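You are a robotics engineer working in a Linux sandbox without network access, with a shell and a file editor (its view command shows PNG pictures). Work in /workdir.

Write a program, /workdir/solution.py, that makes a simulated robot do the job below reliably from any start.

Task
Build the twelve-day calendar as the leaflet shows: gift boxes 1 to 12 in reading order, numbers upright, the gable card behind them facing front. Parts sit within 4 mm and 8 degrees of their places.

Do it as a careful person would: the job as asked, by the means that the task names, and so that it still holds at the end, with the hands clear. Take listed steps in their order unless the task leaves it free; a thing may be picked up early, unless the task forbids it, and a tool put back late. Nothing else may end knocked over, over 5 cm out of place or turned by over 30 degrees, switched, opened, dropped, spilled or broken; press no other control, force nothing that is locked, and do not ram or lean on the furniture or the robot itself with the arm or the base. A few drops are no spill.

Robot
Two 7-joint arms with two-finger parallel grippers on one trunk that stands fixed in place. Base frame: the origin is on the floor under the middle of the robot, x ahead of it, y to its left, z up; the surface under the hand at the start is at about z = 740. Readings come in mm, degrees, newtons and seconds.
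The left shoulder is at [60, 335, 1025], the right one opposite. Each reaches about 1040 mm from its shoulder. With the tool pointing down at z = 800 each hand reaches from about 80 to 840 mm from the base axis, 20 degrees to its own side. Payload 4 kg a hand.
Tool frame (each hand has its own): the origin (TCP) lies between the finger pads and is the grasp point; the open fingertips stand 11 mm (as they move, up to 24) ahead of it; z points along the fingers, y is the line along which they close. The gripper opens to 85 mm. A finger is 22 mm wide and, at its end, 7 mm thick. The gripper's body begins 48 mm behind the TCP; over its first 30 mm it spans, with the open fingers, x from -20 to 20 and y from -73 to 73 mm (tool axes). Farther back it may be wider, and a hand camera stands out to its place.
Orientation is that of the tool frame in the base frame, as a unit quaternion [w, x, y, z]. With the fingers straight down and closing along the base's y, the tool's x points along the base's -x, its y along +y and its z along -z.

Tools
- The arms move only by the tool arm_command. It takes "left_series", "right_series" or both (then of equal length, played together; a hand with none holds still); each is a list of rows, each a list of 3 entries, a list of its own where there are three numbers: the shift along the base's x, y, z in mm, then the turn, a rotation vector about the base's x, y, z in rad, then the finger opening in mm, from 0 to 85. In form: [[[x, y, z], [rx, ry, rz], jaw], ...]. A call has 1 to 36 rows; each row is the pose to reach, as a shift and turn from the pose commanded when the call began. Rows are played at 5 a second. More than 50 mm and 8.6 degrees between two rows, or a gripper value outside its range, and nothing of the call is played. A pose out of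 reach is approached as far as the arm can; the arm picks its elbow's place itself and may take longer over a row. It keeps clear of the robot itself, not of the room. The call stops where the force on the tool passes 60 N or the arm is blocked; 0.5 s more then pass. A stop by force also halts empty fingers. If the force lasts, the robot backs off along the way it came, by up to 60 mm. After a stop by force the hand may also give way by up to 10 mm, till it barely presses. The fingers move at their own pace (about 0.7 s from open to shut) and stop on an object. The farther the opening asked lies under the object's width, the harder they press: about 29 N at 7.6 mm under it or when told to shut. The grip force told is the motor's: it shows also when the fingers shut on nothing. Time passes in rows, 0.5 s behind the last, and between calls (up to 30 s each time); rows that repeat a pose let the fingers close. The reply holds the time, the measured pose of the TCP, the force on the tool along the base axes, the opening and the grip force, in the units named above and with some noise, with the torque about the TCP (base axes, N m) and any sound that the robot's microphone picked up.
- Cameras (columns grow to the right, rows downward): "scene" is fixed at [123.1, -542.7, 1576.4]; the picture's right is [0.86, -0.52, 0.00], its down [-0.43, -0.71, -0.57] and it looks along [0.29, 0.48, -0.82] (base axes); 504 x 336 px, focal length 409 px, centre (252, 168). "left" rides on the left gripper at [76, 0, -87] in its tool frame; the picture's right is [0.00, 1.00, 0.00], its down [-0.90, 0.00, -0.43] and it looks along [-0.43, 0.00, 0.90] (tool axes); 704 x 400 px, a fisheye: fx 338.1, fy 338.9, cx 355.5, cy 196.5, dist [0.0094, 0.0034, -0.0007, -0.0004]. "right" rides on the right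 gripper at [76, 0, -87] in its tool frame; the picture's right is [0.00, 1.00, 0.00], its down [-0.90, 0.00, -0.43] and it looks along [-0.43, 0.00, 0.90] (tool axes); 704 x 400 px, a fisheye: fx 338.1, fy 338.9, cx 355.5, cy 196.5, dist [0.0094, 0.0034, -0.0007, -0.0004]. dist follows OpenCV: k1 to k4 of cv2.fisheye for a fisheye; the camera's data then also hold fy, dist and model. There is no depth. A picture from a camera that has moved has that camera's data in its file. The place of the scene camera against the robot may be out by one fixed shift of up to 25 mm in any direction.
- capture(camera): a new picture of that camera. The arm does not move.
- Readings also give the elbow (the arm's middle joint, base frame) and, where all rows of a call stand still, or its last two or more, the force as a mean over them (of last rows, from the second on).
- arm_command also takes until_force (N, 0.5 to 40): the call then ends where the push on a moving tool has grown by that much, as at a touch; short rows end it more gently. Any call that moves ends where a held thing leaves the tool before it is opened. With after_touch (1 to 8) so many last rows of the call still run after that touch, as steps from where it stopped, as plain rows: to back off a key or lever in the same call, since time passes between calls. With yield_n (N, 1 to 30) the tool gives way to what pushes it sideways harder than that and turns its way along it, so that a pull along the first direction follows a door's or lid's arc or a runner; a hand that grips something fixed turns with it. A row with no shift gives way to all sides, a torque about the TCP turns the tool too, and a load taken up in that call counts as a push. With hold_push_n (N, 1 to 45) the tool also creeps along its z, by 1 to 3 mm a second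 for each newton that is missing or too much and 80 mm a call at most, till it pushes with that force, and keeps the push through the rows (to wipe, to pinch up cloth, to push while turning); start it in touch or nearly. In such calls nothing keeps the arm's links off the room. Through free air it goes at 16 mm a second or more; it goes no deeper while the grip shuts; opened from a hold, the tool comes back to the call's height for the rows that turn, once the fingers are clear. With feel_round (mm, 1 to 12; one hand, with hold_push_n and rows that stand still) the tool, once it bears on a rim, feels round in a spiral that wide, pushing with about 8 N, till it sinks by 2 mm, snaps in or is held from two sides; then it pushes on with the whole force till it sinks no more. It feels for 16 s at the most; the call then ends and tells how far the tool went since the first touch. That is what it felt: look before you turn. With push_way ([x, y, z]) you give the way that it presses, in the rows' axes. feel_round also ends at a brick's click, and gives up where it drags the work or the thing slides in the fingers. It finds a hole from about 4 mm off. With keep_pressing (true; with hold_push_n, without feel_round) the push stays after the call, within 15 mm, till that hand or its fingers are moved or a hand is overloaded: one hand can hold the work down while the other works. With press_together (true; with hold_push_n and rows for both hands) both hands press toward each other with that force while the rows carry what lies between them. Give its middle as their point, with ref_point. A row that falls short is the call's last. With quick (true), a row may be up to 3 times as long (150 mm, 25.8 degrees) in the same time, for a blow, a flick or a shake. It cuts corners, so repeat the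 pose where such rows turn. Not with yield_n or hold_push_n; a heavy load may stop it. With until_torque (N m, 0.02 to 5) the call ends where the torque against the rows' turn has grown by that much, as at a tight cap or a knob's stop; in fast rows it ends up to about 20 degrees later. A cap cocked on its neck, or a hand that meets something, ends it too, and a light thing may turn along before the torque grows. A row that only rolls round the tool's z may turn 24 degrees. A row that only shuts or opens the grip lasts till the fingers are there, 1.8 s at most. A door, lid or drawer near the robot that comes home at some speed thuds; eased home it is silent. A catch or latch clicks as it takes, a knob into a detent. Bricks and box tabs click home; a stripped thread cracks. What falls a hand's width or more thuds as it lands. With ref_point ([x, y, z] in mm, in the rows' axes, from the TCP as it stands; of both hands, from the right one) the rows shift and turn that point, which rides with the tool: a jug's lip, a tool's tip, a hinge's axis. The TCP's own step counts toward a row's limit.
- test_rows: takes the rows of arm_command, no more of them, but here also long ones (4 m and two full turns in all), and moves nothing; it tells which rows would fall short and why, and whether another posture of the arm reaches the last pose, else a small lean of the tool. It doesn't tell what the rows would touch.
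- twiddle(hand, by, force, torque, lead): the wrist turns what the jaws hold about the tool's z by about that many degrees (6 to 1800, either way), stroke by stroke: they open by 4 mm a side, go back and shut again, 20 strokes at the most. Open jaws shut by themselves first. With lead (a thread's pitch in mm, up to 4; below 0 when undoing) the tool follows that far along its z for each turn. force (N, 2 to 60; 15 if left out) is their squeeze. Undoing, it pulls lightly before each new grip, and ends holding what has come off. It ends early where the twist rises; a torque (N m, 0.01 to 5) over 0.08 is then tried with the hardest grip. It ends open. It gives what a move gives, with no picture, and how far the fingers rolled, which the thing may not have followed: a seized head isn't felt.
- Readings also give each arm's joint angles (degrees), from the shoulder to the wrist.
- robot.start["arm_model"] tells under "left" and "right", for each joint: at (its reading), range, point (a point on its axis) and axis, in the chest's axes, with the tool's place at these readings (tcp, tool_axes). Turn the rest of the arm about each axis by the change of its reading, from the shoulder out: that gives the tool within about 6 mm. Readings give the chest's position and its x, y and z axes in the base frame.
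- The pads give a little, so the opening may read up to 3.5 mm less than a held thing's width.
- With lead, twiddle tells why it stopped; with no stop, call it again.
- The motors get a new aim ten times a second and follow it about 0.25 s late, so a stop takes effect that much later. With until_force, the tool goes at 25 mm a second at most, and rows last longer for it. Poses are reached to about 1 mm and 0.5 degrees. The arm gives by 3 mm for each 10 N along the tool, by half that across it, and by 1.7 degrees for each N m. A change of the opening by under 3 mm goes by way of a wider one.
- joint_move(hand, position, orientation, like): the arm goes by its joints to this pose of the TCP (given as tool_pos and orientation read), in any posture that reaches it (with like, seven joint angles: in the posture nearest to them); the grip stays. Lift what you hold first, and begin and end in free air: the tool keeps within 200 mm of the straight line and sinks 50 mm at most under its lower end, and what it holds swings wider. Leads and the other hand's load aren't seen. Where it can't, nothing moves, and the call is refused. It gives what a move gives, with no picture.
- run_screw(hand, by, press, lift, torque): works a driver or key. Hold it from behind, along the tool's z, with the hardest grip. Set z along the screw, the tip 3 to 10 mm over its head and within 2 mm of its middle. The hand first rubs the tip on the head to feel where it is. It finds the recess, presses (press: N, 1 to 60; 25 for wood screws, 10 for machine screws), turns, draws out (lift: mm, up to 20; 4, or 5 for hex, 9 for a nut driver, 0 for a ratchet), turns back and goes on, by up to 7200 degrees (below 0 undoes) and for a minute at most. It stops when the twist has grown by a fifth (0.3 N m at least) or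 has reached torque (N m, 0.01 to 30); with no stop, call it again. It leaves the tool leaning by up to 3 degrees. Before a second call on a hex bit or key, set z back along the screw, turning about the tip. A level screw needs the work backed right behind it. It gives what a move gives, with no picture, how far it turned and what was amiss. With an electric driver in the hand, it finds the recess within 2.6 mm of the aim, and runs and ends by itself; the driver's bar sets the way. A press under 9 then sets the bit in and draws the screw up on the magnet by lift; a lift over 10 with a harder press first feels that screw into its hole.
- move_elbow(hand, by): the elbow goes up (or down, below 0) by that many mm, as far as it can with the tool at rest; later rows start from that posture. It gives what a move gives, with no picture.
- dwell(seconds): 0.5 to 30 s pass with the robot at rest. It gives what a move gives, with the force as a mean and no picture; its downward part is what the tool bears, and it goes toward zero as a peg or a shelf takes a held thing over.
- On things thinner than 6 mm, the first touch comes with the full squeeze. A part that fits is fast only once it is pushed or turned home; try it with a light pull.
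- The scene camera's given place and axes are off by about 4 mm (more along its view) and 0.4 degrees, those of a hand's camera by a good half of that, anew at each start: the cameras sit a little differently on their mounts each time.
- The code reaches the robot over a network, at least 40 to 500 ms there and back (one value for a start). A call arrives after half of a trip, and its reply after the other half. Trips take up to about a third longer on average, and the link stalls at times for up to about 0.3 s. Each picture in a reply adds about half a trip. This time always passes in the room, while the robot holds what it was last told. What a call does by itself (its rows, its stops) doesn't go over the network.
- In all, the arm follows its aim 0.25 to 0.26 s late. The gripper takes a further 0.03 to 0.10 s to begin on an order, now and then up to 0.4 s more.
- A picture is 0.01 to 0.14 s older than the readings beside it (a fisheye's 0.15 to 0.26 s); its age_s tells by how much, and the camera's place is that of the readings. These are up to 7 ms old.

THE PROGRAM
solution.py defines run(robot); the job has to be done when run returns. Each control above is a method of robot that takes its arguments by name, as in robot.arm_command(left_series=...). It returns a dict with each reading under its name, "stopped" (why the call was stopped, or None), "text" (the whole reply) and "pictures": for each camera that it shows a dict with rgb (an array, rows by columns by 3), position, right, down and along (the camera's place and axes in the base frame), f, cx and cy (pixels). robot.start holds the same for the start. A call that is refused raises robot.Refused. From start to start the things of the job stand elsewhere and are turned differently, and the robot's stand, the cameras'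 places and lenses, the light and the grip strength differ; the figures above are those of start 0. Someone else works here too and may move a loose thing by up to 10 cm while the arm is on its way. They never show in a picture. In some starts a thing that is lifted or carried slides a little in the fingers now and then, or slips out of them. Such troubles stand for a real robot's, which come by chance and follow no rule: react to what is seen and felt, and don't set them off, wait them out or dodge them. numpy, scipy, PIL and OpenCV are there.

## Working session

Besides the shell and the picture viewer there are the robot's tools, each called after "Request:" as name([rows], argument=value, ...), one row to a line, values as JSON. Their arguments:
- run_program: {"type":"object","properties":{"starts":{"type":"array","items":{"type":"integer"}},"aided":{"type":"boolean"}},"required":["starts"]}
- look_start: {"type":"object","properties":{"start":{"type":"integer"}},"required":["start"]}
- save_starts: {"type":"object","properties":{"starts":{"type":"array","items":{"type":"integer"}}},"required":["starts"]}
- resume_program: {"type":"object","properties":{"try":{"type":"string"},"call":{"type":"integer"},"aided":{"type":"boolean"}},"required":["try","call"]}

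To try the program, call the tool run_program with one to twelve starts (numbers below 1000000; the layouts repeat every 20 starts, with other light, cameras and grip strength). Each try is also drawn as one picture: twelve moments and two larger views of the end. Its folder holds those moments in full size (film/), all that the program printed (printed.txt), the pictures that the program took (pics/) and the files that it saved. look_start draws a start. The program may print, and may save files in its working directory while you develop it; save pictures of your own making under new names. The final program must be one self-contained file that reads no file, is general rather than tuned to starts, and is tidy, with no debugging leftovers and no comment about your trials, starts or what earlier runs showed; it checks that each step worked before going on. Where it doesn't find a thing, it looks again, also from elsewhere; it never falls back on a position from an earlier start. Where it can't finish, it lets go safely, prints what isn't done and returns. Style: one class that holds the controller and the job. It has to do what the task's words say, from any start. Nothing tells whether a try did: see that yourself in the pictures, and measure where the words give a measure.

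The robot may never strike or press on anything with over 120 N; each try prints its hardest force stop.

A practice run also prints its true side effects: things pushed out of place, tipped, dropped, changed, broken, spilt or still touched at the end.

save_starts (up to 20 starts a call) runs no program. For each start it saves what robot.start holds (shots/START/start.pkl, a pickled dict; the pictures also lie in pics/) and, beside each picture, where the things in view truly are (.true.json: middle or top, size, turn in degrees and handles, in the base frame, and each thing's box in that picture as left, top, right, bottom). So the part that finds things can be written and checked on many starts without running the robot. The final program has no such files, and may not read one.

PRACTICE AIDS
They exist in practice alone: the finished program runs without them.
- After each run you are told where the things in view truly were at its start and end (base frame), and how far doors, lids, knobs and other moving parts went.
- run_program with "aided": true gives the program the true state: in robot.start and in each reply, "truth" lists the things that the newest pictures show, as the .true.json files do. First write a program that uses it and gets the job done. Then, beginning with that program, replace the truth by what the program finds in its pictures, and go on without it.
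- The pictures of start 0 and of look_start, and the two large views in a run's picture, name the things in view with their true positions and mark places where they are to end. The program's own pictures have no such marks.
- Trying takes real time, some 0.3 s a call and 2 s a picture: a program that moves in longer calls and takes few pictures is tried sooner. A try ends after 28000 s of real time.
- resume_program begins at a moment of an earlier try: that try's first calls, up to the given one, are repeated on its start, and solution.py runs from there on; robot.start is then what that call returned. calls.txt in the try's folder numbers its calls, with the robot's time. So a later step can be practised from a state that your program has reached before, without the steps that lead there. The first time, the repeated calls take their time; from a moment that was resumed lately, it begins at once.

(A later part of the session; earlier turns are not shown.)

```bash
cd /workdir && cat src/b_see.py
```

```text
    # ------------------------------------------------------------------ pictures

    def shoot(self, hand):
        self.state = {**self.state, **self.robot.capture(camera=hand)}
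        return self.view_of(hand, self.state['pictures'][hand])

    def view_of(self, hand, picture):
        """A picture with its camera model and a mask of the pixels that show the room."""
        given = np.eye(4)
        axes = np.array([picture['right'], picture['down'], picture['along']]).T
        given[:3, :3] = Rotation.from_matrix(axes).as_matrix()
        given[:3, 3] = picture['position']
        view = SimpleNamespace(
            hand=hand, given=given, eye=given @ pose(*self.mount[hand]),
            tool=self.hand_pose(hand),
            rgb=picture['rgb'].astype(np.float32), dist=picture['dist'],
            focal=np.array([picture['f'], picture['fy']]),
            centre=np.array([picture['cx'], picture['cy']]))
        rows, columns = np.indices(view.rgb.shape[:2])
        view.free = (np.hypot(columns - view.centre[0], rows - view.centre[1]) < 345).astype(np.uint8)
        view.free[[0, 1, -2, -1]] = 0
        half = self.state[hand + '_grip_width'] / 2
        tip = -self.tip(2 * half)
        for side in (-1, 1):
            pad = grid((-12, 12), (side * half, side * (half + 8)), (tip, tip + 38))
            back = grid((-10, 10), (side * (half + 5), side * (half + 17)), (tip + 34,))
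            knuckle = grid((-21, 21), (side * (half + 1), side * (half + 30)), (tip + 38,))
            root = grid((-21, 21), (side * 8, side * 73), (62,))
            self.hide(view, placed(view.tool, np.vstack([pad, back])), 3)
            self.hide(view, placed(view.tool, np.vstack([knuckle, root])))
        self.hide(view, placed(view.tool, grid((-21, 21), (-30, 30), (48, 62))))
        if hand not in self.white:
            self.white[hand] = self.neutral_colour(view)
        view.rgb /= self.white[hand]
        return view

    def neutral_colour(self, view):
        """The camera's colour cast, from the least coloured part of the work area."""
        colours, seen = self.colours(view, grid(range(300, 700, 6), range(-400, 400, 6), (MAT_Z,)))
        colours = colours[seen & (colours.min(1) > 60) & (colours.max(1) < 250)]
        white = np.ones(3, np.float32)
        if len(colours) < 200:
            return white
        for _ in range(3):
            tint = np.ptp(np.log(colours / white), axis=1)
            grey = colours[tint <= np.percentile(tint, 30)]
            white = np.median(grey / grey.mean(1, keepdims=True), axis=0)
        return white

    def hide(self, view, corners, margin=6):
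        """Masks a convex body out of a view."""
        ring = self.outline(view, corners)
        steps = np.linspace(0, 1, 8, endpoint=False)[:, None]
        border = np.vstack([corners[a] + steps * (corners[b] - corners[a])
                            for a, b in zip(ring, np.roll(ring, -1))])
        polygon = [self.project(view, border).round().astype(np.int32)]
        cv2.fillPoly(view.free, polygon, 0)
        cv2.polylines(view.free, polygon, True, 0, 2 * margin)

    @staticmethod
    def project(view, points):
        local = (points - view.eye[:3, 3]) @ view.eye[:3, :3]
        radius = np.hypot(local[..., 0], local[..., 1]) + 1e-9
        angle = np.minimum(np.arctan2(radius, local[..., 2]), 1.7)
        bent = angle * np.polyval([*view.dist[::-1], 1.], angle ** 2)
        return local[..., :2] * (bent / radius)[..., None] * view.focal + view.centre

    @staticmethod
    def pixels(view, spots):
        """Interpolated colours at picture coordinates, and which of them show the room."""
        height, width = view.free.shape
        u = np.clip(spots[..., 0], 0, width - 1.001)
        v = np.clip(spots[..., 1], 0, height - 1.001)
        i, j = v.astype(int), u.astype(int)
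        a, b = (v - i)[..., None], (u - j)[..., None]
        upper = view.rgb[i, j] * (1 - b) + view.rgb[i, j + 1] * b
        lower = view.rgb[i + 1, j] * (1 - b) + view.rgb[i + 1, j + 1] * b
        seen = (view.free[i, j] > 0) & (u == spots[..., 0]) & (v == spots[..., 1])
        return upper * (1 - a) + lower * a, seen

    def colours(self, view, points):
        return self.pixels(view, self.project(view, points))

    @staticmethod
    def likeness(colours, material):
        """How much each colour looks like a material, from 0 to 1."""
        red, green, blue = np.moveaxis(np.log(colours + 4.), -1, 0)
        if material == 'blue':
            return np.clip((np.minimum(blue - green, blue - red - .08) - .1) / .1, 0, 1)
        if material in ('pale', 'dark'):
            return np.minimum(red, np.minimum(green, blue)) / (.3 if material == 'pale' else -.3)
        if material == 'red':
            return np.clip((red - green - .4) / .25, 0, 1)
        return np.clip((red - blue - .14) / .14, 0, 1)

    @staticmethod
    def floor_plan(centre, half, step, height):
        """Points of a level raster, x along the columns and y along the rows."""
        xs = centre[0] + np.arange(-half[0], half[0] + step / 2, step)
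        ys = centre[1] + np.arange(-half[1], half[1] + step / 2, step)
        return np.stack(np.broadcast_arrays(xs[None, :], ys[:, None], height), -1)

    def search(self, views, material, height, inside, outside, step=3.):
        """The level pose at which a pattern of a material fits best, and its score (at most 1)."""
        plan = self.floor_plan((520, 0), (360, 600), step, height)
        total, count = np.zeros(plan.shape[:2]), np.zeros(plan.shape[:2])
        for view in views:
            colours, seen = self.colours(view, plan)
            weight = seen / np.linalg.norm(plan - view.eye[:3, 3], axis=-1) ** 6
            total += weight * (self.likeness(colours, material) - .5)
            count += weight
        evidence = cv2.GaussianBlur((total / (count + 1e-30)).astype(np.float32), (0, 0), .7)
        half = int(np.linalg.norm(outside, axis=1).max() / step) + 2
        best = (-1., None)
        for yaw in range(0, 360, 3):
            kernel = np.zeros((2 * half + 1,) * 2, np.float32)
            for points, sign in ((inside, 1.), (outside, -1.)):
                cells = (placed(pose(yaw=yaw), points)[:, :2] / step).round().astype(int) + half
                np.add.at(kernel, (cells[:, 1], cells[:, 0]), sign / len(points))
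            response = cv2.filter2D(evidence, -1, kernel, borderType=cv2.BORDER_CONSTANT)
            _, score, _, (column, row) = cv2.minMaxLoc(response)
            if score > best[0]:
                best = (score, pose(*plan[row, column], yaw))
        return best[1], best[0]

    # ------------------------------------------------------------------ outlines

    @staticmethod
    def outline(view, corners):
        """The corners on a convex body's outline, in order round it."""
        rays = corners - view.eye[:3, 3]
        rays /= np.linalg.norm(rays, axis=1, keepdims=True)
        ahead = rays.mean(0) / np.linalg.norm(rays.mean(0))
        across = np.cross(view.eye[:3, 1], ahead)
        flat = rays @ np.stack([across, np.cross(ahead, across)], 1)
        flat /= np.maximum(rays @ ahead, 1e-2)[:, None]
        return cv2.convexHull(1000 * flat.astype(np.float32), returnPoints=False).ravel()

    def trace(self, view, where, shape, reach):
        """Looks across the expected outline of a shape for the place where its material ends.

        Gives the outline's points (part axes), where they were seen, the outward directions
        in the picture, and how many points were in view.
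        """
        edges = shape.edges
        if edges is None:
            ring = shape.corners[self.outline(view, placed(where, shape.corners))]
            edges = np.stack([ring, np.roll(ring, -1, 0)], 1)
        lengths = np.linalg.norm(np.diff(self.project(view, placed(where, edges)), axis=1), axis=2)
        counts = np.maximum(lengths.ravel() // 4, 1).astype(int)
        along = np.concatenate([(np.arange(count) + 1) / (count + 1) for count in counts])
        first, last = np.moveaxis(np.repeat(edges, counts, 0), 1, 0)
        points = first + along[:, None] * (last - first)
        spots = self.project(view, placed(where, points))
        tangent = self.project(view, placed(where, points + .001 * (last - first))) - spots
        normal = tangent[:, ::-1] * [1, -1] / (np.linalg.norm(tangent, axis=1, keepdims=True) + 1e-12)
        steps = np.arange(-reach - 3, reach + 3.1, .5)
        colours, seen = self.pixels(view, spots[:, None] + steps[:, None] * normal[:, None])
        change = np.linalg.norm(gaussian_filter1d(colours, 1.5, axis=1, order=1), axis=2)
        ends = np.ones_like(change)
        if shape.material:
            like = self.likeness(colours, shape.material)
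            ends = np.clip(np.roll(like, 4, 1) - np.roll(like, -5, 1), 0, 1)
        peak = (change >= np.roll(change, 1, 1)) & (change > np.roll(change, -1, 1))
        usable = peak & np.roll(seen, 4, 1) & np.roll(seen, -5, 1) & (np.abs(steps) <= reach)
        score = change * ends * usable * (1 - .4 * np.abs(steps) / reach)
        k, i = score.argmax(1).clip(1, len(steps) - 2), np.arange(len(points))
        before, top, after = change[i, k - 1], change[i, k], change[i, k + 1]
        shift = steps[k] + .25 * (before - after) / np.minimum(before - 2 * top + after, -1e-6)
        found = (score[i, k] > .8) & (ends[i, k] > .4)
        in_view = seen[:, np.abs(steps) <= 2.5].all(1).sum()
        return points[found], (spots + shift[:, None] * normal)[found], normal[found], in_view

    def misfit(self, view, where, traced):
        points, seen_at, normal, _ = traced
        return ((self.project(view, placed(where, points)) - seen_at) * normal).sum(1)

    def support(self, views, where, shapes):
        """How many points of some outlines are seen where a pose has them, and how many are in view."""
        agree = in_view = 0
        for view, shape in product(views, shapes):
            traced = self.trace(view, where, shape, 2)
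            agree += (np.abs(self.misfit(view, where, traced)) < 1.2).sum()
            in_view += traced[3]
        return agree, in_view

    def fit_outline(self, views, where, shapes, spread, reaches=(12, 6, 3)):
        """Fits a part's pose to its outline; gives it and the share of the outline that agrees."""
        x = np.zeros(7)
        pairs = list(product(views, shapes))
        for reach in reaches:
            traced = [self.trace(view, where @ pose(*x[:6]), part, reach) for view, part in pairs]

            def residual(x):
                return np.concatenate([self.misfit(view, where @ pose(*x[:6]), t)
                                       for (view, _), t in zip(pairs, traced)]) + x[6]

            x, errors = solve(residual, [*spread, .1], reach / 5, x)
        share = (np.abs(errors) < 1.2).sum() / max(sum(t[3] for t in traced), 30)
        return where @ pose(*x[:6]), share

    def fit_mounts(self, views, hand):
        """Finds how a camera sits on its hand from views of the frame from several sides."""
        x, frame = np.zeros(13), self.frame
        spread = [20, 20, FIXED, 10, FIXED, FIXED, 2.5, 2.5, 2.5, .08, .15, .15, .2]

        def seat(x):
            for view in views:
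                view.eye = view.given @ pose(*x[6:12])
            return frame @ pose(*x[:6])

        for reach in (14, 7, 3):
            traced = [self.trace(view, seat(x), FRAME, reach) for view in views]

            def residual(x):
                where = seat(x)
                return np.concatenate([self.misfit(view, where, t)
                                       for view, t in zip(views, traced)]) + x[12]

            x, errors = solve(residual, spread, reach / 5, x)
        if (np.abs(errors) < 1.2).sum() < .65 * sum(t[3] for t in traced):
            return False
        self.frame, self.mount[hand] = seat(x), x[6:12]
        return True

    def face_front(self, views, frame):
        """Of a frame pose and its half turn, the one with the card slot at the back."""
        along = np.arange(-70, 71, 7.)
        slot_ys = np.array([GRID_Y - PITCH / 2, GRID_Y + PITCH / 2])
        dark = np.vstack([grid(along, (CARD_SLOT_Y + 1.5,), (RIM,)), grid((-100, 100), slot_ys, (RIM,))])
        light = np.vstack([grid(along, (69,), (RIM,)), grid((-100, 100), -slot_ys, (RIM,))])

        def contrast(where):
            total = 0.
            for view in views:
                a, seen_a = self.colours(view, placed(where, light))
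                b, seen_b = self.colours(view, placed(where, dark))
                total += np.clip(np.log((a[:, 2] + 4) / (b[:, 2] + 4)), -.4, .4)[seen_a & seen_b].sum()
            return total

        return max((frame, frame @ pose(yaw=180)), key=contrast)

    def spot_frame(self, views):
        rim = np.vstack([grid(np.linspace(-98, 98, 40), (-81, 81)),
                         grid((-100, 100), np.linspace(-80, 80, 32))])
        frame, score = self.search(views, 'blue', MAT_Z + .7 * RIM, rim, rim * [1.2, 1.24, 1])
        frame[2, 3] = MAT_Z
        return frame if score > .5 else None

    def spot_rack(self, views, slots):
        """The rack with parts in the given slots; its origin is under the middle of its row."""
        inside = [grid((-15, 0, 15), np.arange(-135, 120, 10.))]
        outside = [grid((-65, -55, 55, 65), np.arange(-150, 101, RACK_PITCH))]
        for slot in slots:
            half = PLATE_OUTLINE[RACK_ORDER[slot]][1][0]
            y = (slot - 2.5) * RACK_PITCH
            if RACK_ORDER[slot] != 'card':
                xs = np.arange(45, half - 3, 3.)
                inside.append(grid(np.r_[xs, -xs], (y,)))
                outside.append(grid((-half - 14, -half - 8, half + 8, half + 14), (y,)))
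        rack, score = self.search(views, 'wood', MAT_Z + RACK_BOARD + 15, np.vstack(inside),
                                  np.vstack(outside))
        rack[2, 3] = MAT_Z + RACK_BOARD
        return rack if score > .5 else None

    # ------------------------------------------------------------------ labels

    @staticmethod
    def draw_label(number, scale=8):
        """A box's label and its number as two layers, 64 mm square at 4 pixels a mm."""
        def cells(points):
            return ((np.reshape(points, (-1, 2)) + 32) * scale * 16 - 8).round().astype(np.int32)

        shape, digits = np.zeros((2, 64 * scale, 64 * scale), np.uint8)
        if number <= 6:
            cv2.fillPoly(shape, [cells(HOUSE)], 255, shift=4)
        else:
            turn = np.linspace(0, 2 * np.pi, 60)
            cv2.fillPoly(shape, [cells(15.55 * np.c_[np.cos(turn), np.sin(turn)] + [0, -3])], 255,
                         shift=4)
            cv2.fillPoly(shape, [cells([-4, 8, -4, 18.2, 4, 18.2, 4, 8])], 255, shift=4)
        text = str(number)
        size = 1. if len(text) == 1 else .9
        for k, digit in enumerate(text):
            middle = [(k - (len(text) - 1) / 2) * 11.8, -4]
            strokes = [cells(np.reshape(s, (-1, 2)) * size + middle) for s in DIGIT_STROKES[digit]]
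            cv2.polylines(digits, strokes, False, 255, round(2.3 * size * scale), shift=4)
        layers = np.dstack([shape, digits]).astype(np.float32) / 255
        return cv2.resize(layers, (256, 256), interpolation=cv2.INTER_AREA)

    def label_layers(self, number, points, blur):
        layers = cv2.GaussianBlur(self.labels[number], (0, 0), 4 * blur)
        spots = ((points[..., :2] + 32) * 4 - .5).astype(np.float32).reshape(-1, points.shape[-2], 2)
        return cv2.remap(layers, spots, None, cv2.INTER_LINEAR).reshape(*points.shape[:-1], 2)

    def turned_labels(self):
        """Unit patterns of every label on a disc, for turns in steps of 6 degrees."""
        square = self.floor_plan((0, 0), (21, 21), 1.5, 0.)
        disc = np.hypot(square[..., 0], square[..., 1]) <= 21.1
        turned = np.stack([placed(pose(yaw=-yaw), square[disc]) for yaw in range(0, 360, 6)])
        bank = np.stack([self.label_layers(n, turned, .9) @ [1., -1.] for n in BOX_COLOUR])
        bank -= bank.mean(-1, keepdims=True)
        return disc, (bank / np.linalg.norm(bank, axis=-1, keepdims=True)).astype(np.float32)

    def read_lid(self, view, where, number):
        """How well a lid shows a label (at most 1), and its shades: body, label, number."""
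        colours, seen = self.colours(view, placed(where, LID_POINTS))
        terms = np.c_[np.ones(len(LID_POINTS)), self.label_layers(number, LID_POINTS, .6),
                      LID_POINTS[:, :2] / 20][seen]
        if seen.mean() < .7:
            return 0., None
        shades = np.linalg.lstsq(terms, colours[seen], rcond=None)[0]
        pattern = (terms[:, 1:3] @ shades[1:3]).var(0).sum()
        return pattern / (pattern + (colours[seen] - terms @ shades).var(0).sum() + 30), shades

    @staticmethod
    def colour_match(shades, number):
        """How well a lid's fitted shades (body, label, number) suit a box, from 0 to 1."""
        body, label = shades[0], shades[0] + shades[1]
        if (BOX_COLOUR[number] == 'white') != (label.sum() < body.sum()):
            return 0.
        if BOX_COLOUR[number] == 'white':
            return 1.
        red, green, blue = body / np.maximum(label, 1) * [1., 1., .95]
        hue = np.degrees(np.arctan2(np.sqrt(3) * (green - blue), 2 * red - green - blue))
        return float(np.exp(-(wrap(hue - HUE[BOX_COLOUR[number]]) / 45) ** 2))

    def spot_boxes(self, view, height=MAT_Z + BOX_HEIGHT):
        """The upright boxes in a view, each with its pose and its score for every number."""
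        disc, bank = self.label_bank
        span = min(1.25 * (view.eye[2, 3] - height), 420)
        plan = self.floor_plan(view.eye[:2, 3], (span, span), 1.5, height)
        colours, seen = self.colours(view, plan)
        pale = cv2.GaussianBlur(colours.min(-1).astype(np.float32), (0, 0), .5)
        area = disc.astype(np.float32)
        mean = cv2.filter2D(pale, -1, area / area.sum())
        energy = cv2.filter2D(pale ** 2, -1, area) - area.sum() * mean ** 2
        strength = np.zeros_like(pale)
        for pattern in (*bank[:6, ::3].mean(0), *bank[6:, ::3].mean(0)):
            kernel = np.zeros_like(area)
            kernel[disc] = pattern / np.linalg.norm(pattern)
            strength = np.maximum(strength, np.abs(cv2.filter2D(pale, -1, kernel)))
        strength /= np.sqrt(np.maximum(energy, 0) + area.sum() * 8 ** 2)
        strength *= cv2.filter2D(seen.astype(np.float32), -1, area / area.sum(),
                                 borderType=cv2.BORDER_CONSTANT) > .97
        windows = np.lib.stride_tricks.sliding_window_view(np.pad(pale, 16, 'edge'), disc.shape)
        signs = np.array([-1. if colour == 'white' else 1. for colour in BOX_COLOUR.values()])
        found = []
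        for _ in range(30):
            _, best, _, (column, row) = cv2.minMaxLoc(strength)
            if best < .6:
                break
            cv2.circle(strength, (column, row), 8, 0, -1)
            patches = windows[row:row + 5, column:column + 5][..., disc].reshape(-1, disc.sum())
            patches = patches - patches.mean(1, keepdims=True)
            fits = bank @ (patches / np.linalg.norm(patches, axis=1, keepdims=True)).T
            fits *= signs[:, None, None]
            index, turn, shift = np.unravel_index(fits.argmax(), fits.shape)
            if fits.max() < .68:
                continue
            centre = plan[row, column] + 1.5 * np.array([shift % 5 - 2, shift // 5 - 2, 0])
            where, share = self.fit_outline([view], pose(*centre, 6. * turn), [LABEL[index + 1]],
                                            (3, 3, FIXED, 3, FIXED, FIXED), (4, 2))
            match, shades = self.read_lid(view, where, index + 1)
            if match < .65:
                continue
            cv2.circle(strength, (column, row), 22, 0, -1)
            reading = fits.max((1, 2)) - fits.max()
            scores = {n: match * self.colour_match(shades, n) * np.exp(6 * reading[n - 1])
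                      for n in BOX_COLOUR}
            found.append(SimpleNamespace(where=where, scores=scores))
        return found

    def name_boxes(self, views, height=MAT_Z + BOX_HEIGHT):
        """Numbers and poses of the loose boxes in some views, each number given once."""
        places, taken = [], [self.boxes[n] for n in self.seated]
        for box in sorted((box for view in views for box in self.spot_boxes(view, height)),
                          key=lambda box: -max(box.scores.values())):
            if all(apart(where, box.where) > 30 for where in taken + [p.where for p in places]):
                places.append(box)
        loose = [n for n in BOX_COLOUR if n not in self.seated]
        table = np.reshape([[place.scores[n] for n in loose] for place in places], (-1, len(loose)))
        return {loose[k]: places[i].where for i, k in zip(*linear_sum_assignment(-table))
                if table[i, k] > .4}

    # ------------------------------------------------------------------ readings

    def hand_pose(self, hand):
        w, x, y, z = self.state[hand + '_orientation']
        matrix = pose(*self.state[hand + '_tool_pos'])
        matrix[:3, :3] = Rotation.from_quat([x, y, z, w]).as_matrix() @ TOOL_DOWN
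        return matrix

    @staticmethod
    def tip(opening):
        """How far the fingertips stand ahead of the TCP."""
        return float(np.interp(opening, *TIP_BY_OPENING))
```

```bash
cd /workdir && cat src/c_move.py
```

```text
    # ------------------------------------------------------------------ motion

    @staticmethod
    def stretch(hand, where):
        """The distance from the shoulder to the wrist."""
        return np.linalg.norm(placed(where, (0, 0, WRIST)) - SHOULDER[hand])

    @staticmethod
    def bearing(hand, point):
        """The yaw at which the wrist is in the middle of its range."""
        dx, dy = point[:2] - SHOULDER[hand][:2]
        return 180. + np.degrees(np.arctan2(dy, dx))

    def twist(self, hand, where):
        """How far the wrist is turned from the middle of its range."""
        return wrap(coords(where)[3] - self.bearing(hand, where[:3, 3]))

    def strain(self, hand, where, rise):
        """The cost of taking a hand to a pose from that far above it."""
        twist = abs(self.twist(hand, where))
        if self.stretch(hand, pose(z=rise) @ where) > ARM_REACH or twist > WRIST_TURN:
            return np.inf
        return max(twist - 110, 0) ** 2 / 100

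    def pulled_in(self, hand, where):
        """The pose, shifted toward the shoulder as far as its reach asks."""
        where = where.copy()
        for _ in range(200):
            if self.stretch(hand, where) <= ARM_REACH:
                break
            toward = SHOULDER[hand][:2] - where[:2, 3]
            where[:2, 3] += 2 * toward / np.linalg.norm(toward)
        return where

    def move(self, hand, *targets, jaw=None, step=40., touch=None, rest=1):
        """Takes a hand through some poses; False if a touch or a blockage ended the move."""
        if jaw is not None:
            self.jaw[hand] = float(jaw)
        path, last = [], self.aim[hand]
        for target in targets:
            a, b = coords(last), coords(target)
            for end, where in ((a, last), (b, target)):
                end[3] = self.bearing(hand, end) + self.twist(hand, where)
            count = int(np.ceil(max(np.linalg.norm((b - a)[:3]) / step,
                                    np.linalg.norm((b - a)[3:]) / 8, 1)))
            path += [pose(*(a + (b - a) * (k + 1) / count)) for k in range(count)]
            last = target
        path += [last] * rest
        for first in range(0, len(path), 36):
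            base, part = self.aim[hand], path[first:first + 36]
            rows = [[(p[:3, 3] - base[:3, 3]).tolist(),
                     Rotation.from_matrix(p[:3, :3] @ base[:3, :3].T).as_rotvec().tolist(),
                     self.jaw[hand]] for p in part]
            guard = {'until_force': touch} if touch else {}
            self.state = self.robot.arm_command(**{hand + '_series': rows}, **guard)
            if self.load and self.state[self.load.hand + '_grip_width'] < self.load.least_width:
                self.load = None
            if self.state['stopped']:
                self.aim[hand] = self.hand_pose(hand)
                return False
            self.aim[hand] = part[-1]
        error = offset(last, self.hand_pose(hand))
        arrived = np.linalg.norm(error[:3]) < 8 and np.linalg.norm(error[3:]) < 4
        self.aim[hand] = last @ pose(*(error / 2 if arrived else error))
        return arrived

    def spiral(self, hand, goal, held, top, bottom, radius, touch=8):
        """Lowers a held part on a narrow spiral, which lets it find an opening.

        Gives the height over its goal at which it came to rest.
        """
        path = [pose(radius * np.cos(k * np.pi / 3), radius * np.sin(k * np.pi / 3), z)
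                for k, z in enumerate(np.arange(top, bottom, -.5))] + [pose(z=bottom)]
        self.move(hand, *(goal @ p @ np.linalg.inv(held) for p in path), step=8, touch=touch, rest=3)
        return offset(goal, self.hand_pose(hand) @ held)[2]

    def lower(self, hand, goal, held, bottom, touch):
        """Lowers a held part straight until it touches; gives its height over its goal."""
        self.move(hand, goal @ pose(z=bottom) @ np.linalg.inv(held), step=3.5, touch=touch)
        return offset(goal, self.hand_pose(hand) @ held)[2]

    def press(self, hand, top, force=9):
        """Presses shut fingertips on a top at a pose; gives how far above it they came to rest."""
        def cost(option):
            where = top @ pose(0, 0, 0, *option) @ pose(0, 3.5, self.tip(0))
            return (2 * abs(option[1]) + min(self.strain(hand, where, 30), 1000)
                    + abs(self.twist(hand, where) - self.twist(hand, self.aim[hand])) / 20)

        turn, lean = min(product((45, 135, 225, 315), (0, 10, -10, 20, -20)), key=cost)
        tips = np.linalg.inv(pose(0, 0, 9 * np.sin(np.radians(abs(lean))), turn, lean)
                             @ pose(0, 3.5, self.tip(0)))
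        above = top @ pose(z=32) @ np.linalg.inv(tips)
        self.travel(hand, above, self.aim[hand][2, 3], jaw=0)
        height = self.lower(hand, top, tips, -5, force)
        self.move(hand, above, rest=0)
        return height

    def set_jaw(self, hand, opening):
        """Opens or shuts the fingers where they are; gives the width that they then have."""
        self.jaw[hand] = float(opening)
        self.state = self.robot.arm_command(
            **{hand + '_series': [[[0., 0., 0.], [0., 0., 0.], self.jaw[hand]]] * 3})
        return self.state[hand + '_grip_width']

    def release(self, hand, opening, rise):
        self.set_jaw(hand, opening)
        self.load = None
        self.move(hand, pose(z=rise) @ self.aim[hand], step=15, rest=0)

    @staticmethod
    def at_height(where, z):
        where = where.copy()
        where[2, 3] = z
        return where

    def travel(self, hand, target, height=CRUISE, jaw=None):
        """Goes up to a height, across, and down to the target; backs off upward if it is stopped."""
        here = self.aim[hand]
        up, over = (self.pulled_in(hand, self.at_height(p, max(height, p[2, 3])))
                    for p in (here, target))
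        if here[2, 3] < height - 1 and not self.move(hand, up, rest=0):
            return False
        if self.move(hand, *[over] * int(target[2, 3] < height - 1), target, jaw=jaw):
            return True
        self.move(hand, self.pulled_in(hand, pose(z=15) @ self.aim[hand]))
        return False

    def use(self, hand):
        """Makes room for one hand, or for none, by parking the one in use."""
        if self.active not in (None, hand):
            self.travel(self.active, pose(*PARK[self.active]), 960, jaw=85)
        self.active = hand

    def look(self, hand, point, distance, yaw=180., pitch=8., slant=12., jaw=85):
        """A picture of a point from that far above it and at a slant from the vertical."""
        self.use(hand)
        back = placed(pose(yaw=yaw), (-distance * np.tan(np.radians(slant)), 0, distance))
        self.travel(hand, self.pulled_in(hand, pose(*(point + back), yaw, pitch) @ pose(*-CAMERA)),
                    jaw=jaw)
        return self.shoot(hand)

    def glances(self, hand, point, jaw=62):
        """Pictures of a point: one from where the hand is, then some from around it, past any glare."""
        yield self.shoot(hand)
        yaw = coords(self.aim[hand])[3]
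        for shift in ((70, 0), (10, 75), (10, -75)):
            where = self.at_height(pose(*point, yaw) @ pose(*shift), max(CRUISE + 20, point[2] + 110))
            self.travel(hand, self.pulled_in(hand, where), jaw=jaw)
            yield self.shoot(hand)

    def sweep(self, near):
        """Pictures of the whole table, one after another, beginning near a point."""
        points = grid((380, 580), (-420, -200, 20, 240, 420), (MAT_Z,))
        for point in sorted(points, key=lambda p: np.linalg.norm(p - near)):
            yield self.look('left' if point[1] > 0 else 'right', point, 340)
```

```bash
cd /workdir && sed -n 1,330p src/d_job.py
```

```text
    # ------------------------------------------------------------------ survey

    def take_posture(self):
        """Brings both arms into an elbow-up posture with the wrists in mid range."""
        for hand in HANDS:
            self.state = self.robot.joint_move(
                hand=hand, position=[400, SHOULDER[hand][1], 1030], orientation=[0, 1, 0, 0],
                like=[0, 5, 0, 100, 0, 75, 0])
            self.aim[hand] = self.hand_pose(hand)

    def find_frame(self, views):
        """Finds the frame anew in some views; False if they do not show it."""
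        frame = self.spot_frame(views)
        if frame is None:
            return False
        frame, share = self.fit_outline(views, frame, [FRAME], ON_TABLE, (16, 8, 5))
        if share < .25:
            return False
        if self.frame is not None and abs(offset(self.frame, frame)[3]) > 90:
            frame = frame @ pose(yaw=180)
        self.shift_frame(frame)
        return True

    def shift_frame(self, frame):
        for number in self.seated:
            self.boxes[number] = frame @ np.linalg.inv(self.frame) @ self.boxes[number]
        self.frame = frame

    def search_frame(self):
        near = np.array([550, 0, MAT_Z]) if self.frame is None else self.frame[:3, 3]
        if not any(self.find_frame([view]) for view in self.sweep(near)):
            raise RuntimeError('the frame is not to be found')

    def frame_edges(self, view, axis):
        """The top edges of the frame, and of the dividers in it, that lie across one of its axes."""
        counts, middle = (4, 3), np.array([0, GRID_Y, RIM])
        across, along = np.eye(3)[axis], np.eye(3)[1 - axis]
        inner, outer = [], []
        for side in (-1, 1):
            run = np.outer((-1, 1), np.cross((0, 0, 1), side * across))
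            for k, j in product(range(counts[axis]), range(counts[1 - axis])):
                if (axis, k + (side > 0)) in self.walls:
                    cell = (k - (counts[axis] - 1) / 2) * across + (j - (counts[1 - axis] - 1) / 2) * along
                    inner.append(middle + PITCH * cell + side * across * CELL / 2 + run * 20)
            half = np.array([FRAME_X, FRAME_Y, 0])
            if side * offset(self.frame, view.eye)[axis] < half[axis]:
                outer.append((0, 0, RIM) + half * (side * across - run))
        return [SimpleNamespace(edges=np.array(edges), material=material)
                for edges, material in ((inner, 'pale'), (outer, 'blue'))]

    def track_frame(self, view):
        """Follows small shifts of the frame in a close picture; False if it is not seen there."""
        for number in self.seated:
            self.hide(view, placed(self.boxes[number], BOX_ABOVE_RIM), 1)
        edges = [self.frame_edges(view, axis) for axis in (0, 1)]
        frame, _ = self.fit_outline([view], self.frame, sum(edges, []), (2, 2, FIXED, 1, FIXED, FIXED),
                                    (9, 5, 2))
        shift = offset(self.frame, frame)
        agree, seen = np.array([self.support([view], frame, shapes) for shapes in edges]).T
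        if agree.sum() < 40 or ((seen > 30) & (agree < .4 * seen)).any():
            return False
        shift[:2] *= agree > 12
        self.shift_frame(self.frame @ pose(*shift))
        return True

    def overlook_frame(self, hand):
        """Finds the frame anew from higher up, with whatever is in the hand."""
        for dx, dy in ((0, 0), (0, 120), (0, -120), (-120, 0)):
            view = self.look(hand, self.frame[:3, 3] + [dx, dy, 0], 340, jaw=None)
            if self.find_frame([view]):
                self.track_frame(view)
                return
        raise RuntimeError('the frame is not to be found')

    def frame_in_place(self, hand, view):
        """Updates the frame from a close picture; False if the hand has to follow it."""
        before = self.frame
        if self.track_frame(view):
            return apart(before, self.frame) < 8
        self.overlook_frame(hand)
        return False

    def calibrate(self, hand):
        """Looks at the frame from three sides, to learn the camera's seat and the frame's pose."""
        for _ in range(3):
            middle = placed(self.frame, (0, 0, RIM))
            bearing = self.bearing(hand, middle)
            views = [self.look(hand, middle, distance, bearing + turn, pitch, 12 - pitch)
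                     for turn, distance, pitch in ((-95, 200, -5), (0, 215, 10), (95, 200, -5))]
            self.frame, _ = self.fit_outline(views, self.frame, [FRAME], ON_TABLE, (24, 12))
            if self.fit_mounts(views, hand):
                self.frame = self.face_front(views, self.frame)
                return views
            if not self.find_frame(views[-1:]):
                self.search_frame()
        raise RuntimeError('the frame could not be measured')

    def survey(self):
        """Finds the frame, the rack and the boxes."""
        self.take_posture()
        views = []
        for hand, y in (('left', 220), ('right', -200)):
            self.move(hand, pose(600, y, 1130, 180, 5) @ pose(*-CAMERA))
            views.append(self.shoot(hand))
        self.active = 'left'
        if not self.find_frame(views):
            self.search_frame()
        views += self.calibrate('right')
        views.append(self.look('right', placed(self.frame, (0, 0, 0)) + [-110, -150, 0], 320))
        views += self.calibrate('left')
        for view in views:
            view.eye = view.given @ pose(*self.mount[view.hand])
        self.update_boxes(views[:2] + views[5:6])
        if not self.find_rack(views[:2]):
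            self.search_rack()
        corners = [placed(self.frame, FRAME.corners), placed(self.rack, grid((-40, 40), (-130, 130))),
                   *(placed(where, BOX_CORNERS) for where in self.boxes.values())]
        self.work_area = cv2.convexHull(np.vstack(corners)[:, :2].astype(np.float32))

    # ------------------------------------------------------------------ dividers and card

    @staticmethod
    def rack_place(slot):
        return pose(0, (slot - 2.5) * RACK_PITCH)

    def find_rack(self, views):
        """Finds the rack in some views and makes sure of it by a look at the card's red face."""
        rack = self.spot_rack(views, self.racked)
        if rack is None:
            return False
        yaw = min(coords(rack)[3] + np.array([0, 180]), key=lambda yaw: abs(wrap(yaw - 200)))
        view = self.look('left', rack[:3, 3], 290, yaw, 15, 0)
        closer = self.spot_rack([view], self.racked)
        cards = [(rack if closer is None else closer) @ pose(yaw=yaw) @ self.rack_place(slot)
                 for yaw in (0, 180) for slot in (CARD - 1, CARD, CARD + 1)]
        card, share = max((self.fit_outline([view], card, [CARD_FACE], ON_TABLE, (14, 8, 4))
                           for card in cards), key=lambda fit: fit[1])
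        if share > .35:
            self.rack = card @ np.linalg.inv(self.rack_place(CARD))
        return share > .35

    def search_rack(self):
        near = (self.frame if self.rack is None else self.rack)[:3, 3]
        if not any(self.find_rack([view]) for view in self.sweep(near)):
            raise RuntimeError('the rack is not to be found')

    def measure_racked(self, slot):
        """The pose of a part in the rack from a close look; None if it is not there."""
        kind = RACK_ORDER[slot]
        expected = self.rack @ self.rack_place(slot)
        yaw = coords(self.rack)[3] - 90
        if kind == 'card':
            view = self.look('left', placed(expected, (0, -75, 0)), 270, yaw, 15, 0)
            where, share = self.fit_outline([view], expected, [CARD_FACE], ON_TABLE)
        else:
            view = self.look('left', placed(expected, (0, 0, 15)), 235, yaw, 0, 17)
            where, share = self.fit_outline([view], expected, [PLATE[kind]], ON_TABLE)
        if share < .35:
            return None
        self.rack = where @ np.linalg.inv(self.rack_place(slot))
        return where

    def meets_card(self, where):
        """Whether the gripper or its camera at this pose would meet the card in the rack."""
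        x, y, z = placed(np.linalg.inv(where) @ self.rack @ self.rack_place(CARD), CARD_TOP).T
        knuckles = (np.abs(x) < 26) & (np.abs(y) < 76) & (z > 25)
        camera = (np.abs(x + 30) < 78) & (np.abs(y) < 48) & (z > 60)
        return CARD in self.racked and (knuckles | camera).any()

    def plan_plate(self, slot, source, seat):
        """The hand's pose in the plate's axes, and the plate's goal, that suit the arm best."""
        kind = RACK_ORDER[slot]
        top = PLATE_OUTLINE[kind][-1][1]
        along = 68. if slot == CARD - 1 else 25. if kind == 'long' else 0.
        depth = 12. if slot == CARD - 1 else 28. if kind == 'card' else 15.
        options = []
        for side, flip, lean in product((0, 180), (0,) if kind == 'card' else (0, 180),
                                        (0, 10, -10, 20, -20)):
            grip = pose(yaw=side) @ pose(-along, 0, top - depth, 0, lean) @ pose(z=self.tip(0))
            goal = seat @ pose(yaw=flip)
            ends = (source @ pose(z=25) @ grip, goal @ pose(z=RIM + 10) @ grip)
            cost = abs(lean) + sum(3 * max(self.stretch('left', p) - ARM_REACH + 12, 0)
                                   + max(abs(self.twist('left', p)) - 110, 0) ** 2 / 50 for p in ends)
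            cost += abs(self.twist('left', ends[0]) - self.twist('left', ends[1])) / 60
            cost += 40 * (slot != CARD and self.meets_card(goal @ grip))
            options.append((cost, grip, goal))
        return min(options, key=lambda option: option[0])[1:]

    def pick_plate(self, slot, place):
        """Takes a part out of the rack; gives its pose in the hand and its place in the frame."""
        hand = 'left'
        for _ in range(4):
            source = self.measure_racked(slot)
            if source is None:
                self.search_rack()
                continue
            grip, goal = self.plan_plate(slot, source, self.frame @ place)
            above = source @ pose(z=28) @ grip
            if not (self.travel(hand, above, 915, jaw=20) and self.move(hand, above)):
                continue
            if self.move(hand, source @ grip, step=6, touch=4) and 1 < self.set_jaw(hand, 0) < 5:
                held = np.linalg.inv(self.hand_pose(hand)) @ source
                held[1, 3] = 0
                self.load = SimpleNamespace(hand=hand, home=source, held=held, least_width=1)
                self.move(hand, source @ pose(z=22) @ grip, step=8, rest=0)
                return held, np.linalg.inv(self.frame) @ goal
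            self.set_jaw(hand, 20)
            self.move(hand, above)
        raise RuntimeError(f'a {NAMES[RACK_ORDER[slot]]} could not be taken from the rack')

    def aim_plate(self, hand, kind, held, place):
        """Brings a held part over its slot; gives its pose in the hand as seen there."""
        hover = pose(z=DEPTH + (30 if kind == 'card' else 20))
        height = MAT_Z + (70 if kind == 'card' else 130) - placed(held, PLATE[kind].corners)[:, 2].min()
        for _ in range(5):
            target = self.frame @ place @ hover @ np.linalg.inv(held)
            near = apart(target, self.aim[hand]) < 15
            arrived = self.load and self.travel(hand, target, 0 if near else height)
            if not self.load:
                return None
            if not arrived:
                continue
            view = self.shoot(hand)
            where, share = self.fit_outline([view], view.tool @ held, [PLATE[kind]],
                                            (3, 1, FIXED, .3, FIXED, FIXED), (10, 5, 3))
            if share > .5:
                held = np.linalg.inv(view.tool) @ where
            self.hide(view, placed(where, PLATE[kind].corners))
            if self.frame_in_place(hand, view):
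                return held
        raise RuntimeError(f'the {NAMES[kind]} could not be brought over its slot')

    def level_plate(self, hand, kind, held, place):
        """Sets a held part on the level tops beside its slot, which rights it in the fingers."""
        rest = self.frame @ place @ pose(0, -22, BOX_HEIGHT if kind == 'card' else DEPTH)
        above = rest @ pose(z=20) @ np.linalg.inv(held)
        self.move(hand, self.at_height(self.aim[hand], above[2, 3]), above, step=10)
        height = np.clip(self.lower(hand, rest, held, -8, 14), -6, 10)
        self.move(hand, above, step=10)
        return held @ pose(z=-height)

    def put_plate(self, hand, kind, held, place):
        """Lowers a held part into its slot and lets go; False if it left the fingers on the way."""
        for radius in (2, 2.5, 3, 3.5, 3.5):
            held = self.aim_plate(hand, kind, held, place)
            if held is None:
                return False
            goal = self.frame @ place
            height = self.spiral(hand, goal, held, DEPTH + 6, DEPTH - 8, radius)
            hangs = abs(np.dot(self.state[hand + '_torque'], goal[:3, 1])) > .16
            if not self.load:
                break
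            if height < DEPTH - 5.5 and not hangs:
                height = self.lower(hand, goal, held, -5, 10)
                if height > 6:
                    self.spiral(hand, goal, held, height, -3, 1, touch=14)
                break
            held = self.level_plate(hand, kind, held, place)
        else:
            raise RuntimeError(f'the {NAMES[kind]} does not go into its slot')
        self.release(hand, 16, 45)
        return True

    def seat_plate(self, hand, kind, place):
        """Presses a part home; True if its top is then felt at the right height."""
        half, shoulder = PLATE_OUTLINE[kind][2]
        top = pose(z=PLATE_OUTLINE[kind][-1][1])
        for force in (9, 14, 20):
            height = self.press(hand, self.frame @ place @ top, force)
            if abs(height) < 2.5:
                return True
            self.overlook_frame(hand)
            for side in (-1, 1) if height > 0 and kind != 'card' else ():
                self.press(hand, self.frame @ place @ pose(side * (half - 14), 0, shoulder), force)
        return False

    def set_plate(self, slot, place):
        kind = RACK_ORDER[slot]
        for _ in range(4):
            held, turned = self.pick_plate(slot, place)
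            if self.put_plate('left', kind, held, turned):
                self.racked.remove(slot)
                if not self.seat_plate('left', kind, place):
                    raise RuntimeError(f'the {NAMES[kind]} does not sit in its slot')
                return
        raise RuntimeError(f'the {NAMES[kind]} keeps slipping from the fingers')

    def set_divider(self, slot, axis, line):
        """Sets a divider on a line of the grid; the lines are counted along one of the frame's axes."""
        place = pose((line - 2) * PITCH, GRID_Y, FLOOR, 90) if axis == 0 else \
            pose(0, GRID_Y + (line - 1.5) * PITCH, FLOOR)
        self.set_plate(slot, place)
        self.walls.add((axis, line))

    # ------------------------------------------------------------------ boxes

    @staticmethod
    def cell(number):
        """Where a box's lid belongs in the frame."""
        row, column = divmod(number - 1, 4)
        return pose((column - 1.5) * PITCH, GRID_Y + (1 - row) * PITCH, FLOOR + BOX_HEIGHT)

    def update_boxes(self, views):
        """Takes over the loose boxes that some views show; gives their numbers."""
        found = self.name_boxes(views)
        self.boxes = {n: where for n, where in self.boxes.items()
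                      if n in self.seated or all(apart(where, new) > 35 for new in found.values())}
        self.boxes.update(found)
        return set(found)

    def search_box(self, number):
        near = self.boxes.pop(number, self.frame)[:3, 3]
        if not any(number in self.update_boxes([view]) for view in self.sweep(near)):
            raise RuntimeError(f'box {number} is not to be found')

    def see_box_at(self, view, number, goal):
        """The pose of a box if a picture shows it at its goal, within the allowance; else None."""
        where, share = self.fit_outline([view], goal, [LABEL[number]], ON_TABLE, (8, 4, 2))
        match, shades = self.read_lid(view, where, number)
        error = offset(goal, where)
        if (share > .6 and match > .5 and self.colour_match(shades, number) > .3
                and np.abs(error[:2]).max() < 3.5 and abs(error[3]) < 6):
            return where
        return None

    def obstacles(self, number):
        """Points on the level outlines of the things that fingers round a box could meet."""
        def ring(half_x, half_y):
            return np.vstack([grid(np.linspace(-half_x, half_x, int(half_x)), (-half_y, half_y)),
                              grid((-half_x, half_x), np.linspace(-half_y, half_y, int(half_y)))])
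```

```bash
cd /workdir && sed -n 331,800p src/d_job.py
```

```text
        points = [placed(where, ring(BOX / 2, BOX / 2))
                  for n, where in self.boxes.items() if n != number and n not in self.seated]
        return np.vstack([*points, placed(self.frame, ring(FRAME_X, FRAME_Y)),
                          placed(self.rack, ring(42, 140)),
                          placed(self.rack @ self.rack_place(CARD), ring(80, 3))])

    def finger_room(self, number, where):
        """The free gaps beside a box on the two sides where a hand at this pose has its fingers."""
        points = placed(np.linalg.inv(where), self.obstacles(number))
        ys = points[np.abs(points[:, 0]) < 14, 1]
        return np.array([np.min(side * ys[side * ys > 0], initial=99.) for side in (1, -1)]) - BOX / 2

    def has_neighbour(self, number, grip):
        """Whether a seated box stands under a finger when this one is set in with that grip."""
        beside = [self.cell(number) @ pose(*(side * PITCH * grip[:3, 1])) for side in (-1, 1)]
        return any(apart(self.cell(n), where) < 20 for n in self.seated for where in beside)

    def box_options(self, number, source, goal, final):
        """Ways to take a box from one pose to another as (cost, hand, grip), best first."""
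        options = []
        for hand, turn, lean in product(HANDS, (0, 90, 180, 270), (0, 14, -14)):
            grip = pose(0, 0, -BOX_GRIP, turn, lean) @ pose(z=self.tip(BOX))
            a, b = source @ grip, goal @ grip
            cost = self.strain(hand, a, BOX_HOVER) + self.strain(hand, b, BOX_HOVER) + 2 * abs(lean)
            if cost == np.inf or self.meets_card(a) or self.meets_card(b):
                continue
            room = self.finger_room(number, source @ pose(yaw=turn)).min()
            if room > 9.5:
                cost += abs(self.twist(hand, a) - self.twist(hand, b)) / 30 + 3 * max(20 - room, 0)
                cost += 15 * (hand != self.active) + 8 * (final and self.has_neighbour(number, grip))
                options.append((cost, hand, grip))
        return sorted(options, key=lambda option: option[0])

    @staticmethod
    def over(base, point, half_x, half_y):
        return (np.abs(placed(np.linalg.inv(base), point)[:2]) < (half_x, half_y)).all()

    def free_spot(self, number):
        """A pose on the mat where a box can be put down and taken on to its cell, or None."""
        source, goal = self.boxes[number], self.frame @ self.cell(number)
        obstacles = self.obstacles(number)
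        best = (np.inf, None)
        for point in grid(range(250, 800, 20), range(-450, 450, 20), (MAT_Z + BOX_HEIGHT,)):
            if (cv2.pointPolygonTest(self.work_area, tuple(point[:2]), True) < 20
                    or np.linalg.norm(obstacles[:, :2] - point[:2], axis=1).min() < 42
                    or self.over(self.frame, point, FRAME_X, FRAME_Y)
                    or self.over(self.rack, point, 80, 140)):
                continue
            for yaw in range(0, 360, 90):
                spot = pose(*point, coords(self.frame)[3] + yaw)
                there = self.box_options(number, source, spot, False)
                onward = there and self.box_options(number, spot, goal, True)
                if onward:
                    cost = there[0][0] + onward[0][0] + apart(spot, source) / 50
                    best = min(best, (cost, spot), key=lambda option: option[0])
        return best[1]

    def pick_box(self, number, hand, grip):
        """Grips a box; gives its pose in the hand, or None if it has to be planned for anew."""
        self.use(hand)
        expected = self.boxes[number]
        if not self.travel(hand, expected @ pose(z=BOX_HOVER) @ grip, jaw=62):
            return None
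        if not any(number in self.update_boxes([view]) for view in self.glances(hand, expected[:3, 3])):
            self.search_box(number)
            return None
        source = self.boxes[number]
        room = self.finger_room(number, source @ pose(yaw=coords(grip)[3]))
        if apart(expected, source) > 15 or abs(offset(expected, source)[3]) > 15 or room.min() < 9:
            return None
        play = np.clip((room - 7.5) / 2, 1, 7)
        grip = grip @ pose(y=(play[0] - play[1]) / 2)
        above = source @ pose(z=19) @ grip
        if (self.travel(hand, above, self.aim[hand][2, 3], jaw=BOX + play.sum())
                and self.move(hand, source @ grip, step=5, touch=4)
                and abs(self.set_jaw(hand, 30) - BOX + 1) < 3):
            held = np.linalg.inv(self.hand_pose(hand)) @ source
            held = pose(held[0, 3], 0, held[2, 3]) @ np.linalg.inv(pose(0, 0, 0, *coords(grip)[3:]))
            self.load = SimpleNamespace(hand=hand, home=source, held=held, least_width=BOX - 6)
            return held
        self.release(hand, BOX + play.sum(), BOX_HOVER)
        return None

    def see_held_box(self, view, number, held):
        """A held box's pose in the hand, from its squeezed label and its near lower edge."""
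        ratio = np.clip(self.state[view.hand + '_grip_width'] / BOX, .96, 1)
        lid = SimpleNamespace(edges=LABEL[number].edges * (1 + np.abs(held[1, :3]) * (ratio - 1)),
                              material=LABEL[number].material)
        turn = 90 * round(coords(np.linalg.inv(held))[3] / 90)
        foot = SimpleNamespace(edges=placed(pose(yaw=turn), BOX_FOOT), material=None)
        spread = (5, 5, 5, 3, 3, 3)
        for dx, dz in ((0, 0), (0, -6), (6, 0), (-6, 0), (12, -6), (-12, -6)):
            where, _ = self.fit_outline([view], view.tool @ pose(dx, 0, dz) @ held, [lid], spread, (10, 5))
            where, share = self.fit_outline([view], where, [lid, foot], spread, (7, 4, 2))
            if share > .8:
                return np.linalg.inv(view.tool) @ where
        return held

    def carry_height(self, hand, target, held):
        """The height of the hand at which a held box passes over everything on its way."""
        card = placed(self.rack @ self.rack_place(CARD), CARD_TOP)
        way = np.linspace(self.aim[hand][:2, 3], target[:2, 3], 30)
        past_card = np.linalg.norm(way[:, None] - card[:, :2], axis=2).min() < 60
        top = card[:, 2].max() if past_card else MAT_Z + FLOOR + BOX_HEIGHT
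        return top + BOX_HOVER - held[2, 3]

    def aim_box(self, number, hand, held, spot):
        """Brings a held box over its cell or a spot; gives its pose in the hand as seen there."""
        for _ in range(5):
            goal = self.frame @ self.cell(number) if spot is None else spot
            target = goal @ pose(z=BOX_HOVER) @ np.linalg.inv(held)
            arrived = self.load and self.travel(hand, target, self.carry_height(hand, target, held))
            if not self.load:
                return None
            if not arrived:
                continue
            view = self.shoot(hand)
            held = self.see_held_box(view, number, held)
            self.hide(view, placed(view.tool @ held, BOX_CORNERS))
            if spot is not None or self.frame_in_place(hand, view):
                return held
        raise RuntimeError(f'box {number} could not be brought over its place')

    def enter_cell(self, number, hand, held, radius):
        """Lowers a held box as deep into its cell as the fingers may go; False if it catches."""
        goal, grip = self.frame @ self.cell(number), np.linalg.inv(held)
        self.move(hand, goal @ pose(z=BOX_HEIGHT + 4) @ grip, rest=0)
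        if self.spiral(hand, goal, held, DEPTH + 3, DEPTH - 6, radius, touch=7) > DEPTH - 3.5:
            return False
        bottom = -2.
        if self.has_neighbour(number, grip):
            bottom = 2.5 - placed(grip, grid((-11, 11), (0,), (-self.tip(BOX),)))[:, 2].min()
        return self.lower(hand, goal, held, bottom, 4) < max(bottom + 3, 18)

    def put_box(self, number, hand, held, spot):
        """Sets a held box into its cell, or onto a spot; False if it left the fingers on the way."""
        for radius in (1.2, 2, 2.5, 3, 3):
            held = self.aim_box(number, hand, held, spot)
            if held is None:
                return False
            if spot is None:
                placed_well = self.enter_cell(number, hand, held, radius)
            else:
                placed_well = self.lower(hand, spot, held, -2, 4) < 5
            if placed_well or not self.load:
                self.release(hand, 52, 20)
                return True
            self.move(hand, pose(z=30) @ self.aim[hand], step=10)
        raise RuntimeError(f'box {number} does not go into its place')

    def confirm_box(self, number, hand, grip):
        """Looks whether a box sits in its cell, and if so counts it as seated."""
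        goal = self.frame @ self.cell(number)
        self.move(hand, goal @ pose(z=BOX_HOVER) @ grip, jaw=62)
        for view in self.glances(hand, goal[:3, 3]):
            bare = copy.deepcopy(view)
            self.hide(bare, placed(goal, BOX_ABOVE_RIM), 3)
            self.track_frame(bare)
            where = self.see_box_at(view, number, self.frame @ self.cell(number))
            if where is not None:
                self.boxes[number] = where
                self.seated.add(number)
                return True
        return False

    def set_box(self, number):
        """Brings a box into its cell, by way of a free spot where no single grip reaches."""
        for _ in range(10):
            if number not in self.boxes:
                self.search_box(number)
            source, goal, spot = self.boxes[number], self.frame @ self.cell(number), None
            options = self.box_options(number, source, goal, True)
            if not options:
                spot = self.free_spot(number)
                if spot is None:
                    break
                options = self.box_options(number, source, spot, False)
            _, hand, grip = options[0]
            held = self.pick_box(number, hand, grip)
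            if held is None:
                continue
            if not self.put_box(number, hand, held, spot):
                self.boxes[number] = self.hand_pose(hand)
            elif spot is not None:
                self.boxes[number] = spot
                continue
            elif self.confirm_box(number, hand, grip):
                return
            self.search_box(number)
        raise RuntimeError(f'box {number} could not be set in')

    # ------------------------------------------------------------------ the job

    def inspect(self):
        """Looks the finished calendar over from its front; gives what is not seen to be right."""
        unseen, card_seen = set(BOX_COLOUR), False
        hand = self.active
        for dx, distance in ((0, 250), (-70, 220), (70, 220), (0, 190)):
            front = coords(self.frame)[3] + 90
            yaw = min((front, front + 90, front - 90),
                      key=lambda yaw: max(abs(wrap(yaw - self.bearing(hand, self.frame[:3, 3]))), 140))
            view = self.look(hand, placed(self.frame, (dx, -20, FLOOR + BOX_HEIGHT)), distance, yaw, 10, 8)
            card = self.frame @ CARD_PLACE
            where, share = self.fit_outline([view], card, [CARD_GABLE], (3, 1, 3, 1, FIXED, FIXED), (6, 3))
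            card_seen |= share > .5 and np.abs(offset(card, where)[:4]).max() < 4
            unseen = {n for n in unseen if self.see_box_at(view, n, self.frame @ self.cell(n)) is None}
            if card_seen and not unseen:
                break
            self.track_frame(view)
        return [f'box {n}' for n in sorted(unseen)] + [NAMES['card']] * (not card_seen)

    def let_go(self):
        """Puts back whatever is still held, and parks the hand in use."""
        if self.load:
            hand, home, held = self.load.hand, self.load.home, self.load.held
            self.move(hand, pose(z=40) @ self.aim[hand], step=5)
            self.travel(hand, home @ pose(z=BOX_HOVER) @ np.linalg.inv(held), 960)
            self.lower(hand, home, held, -3, 5)
            self.release(hand, self.state[hand + '_grip_width'] + 14, 40)
        self.use(None)

    def build(self):
        steps = [('survey of the kit', self.survey),
                 ('back long divider', partial(self.set_divider, 3, 1, 2)),
                 ('front long divider', partial(self.set_divider, 4, 1, 1)),
                 *((f'short divider {line}', partial(self.set_divider, 3 - line, 0, line))
                   for line in (1, 2, 3)),
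                 *((f'box {number}', partial(self.set_box, number)) for number in BOX_COLOUR),
                 (NAMES['card'], partial(self.set_plate, CARD, CARD_PLACE))]
        try:
            while steps:
                steps[0][1]()
                del steps[0]
            doubts = self.inspect()
            print('Not seen in place: ' + ', '.join(doubts) if doubts else 'The calendar is built.')
        except (RuntimeError, self.robot.Refused) as trouble:
            print(f'Stopped: {trouble}. Not done:', ', '.join(name for name, _ in steps) or 'final look')
        self.let_go()


def run(robot):
    Calendar(robot).build()
```

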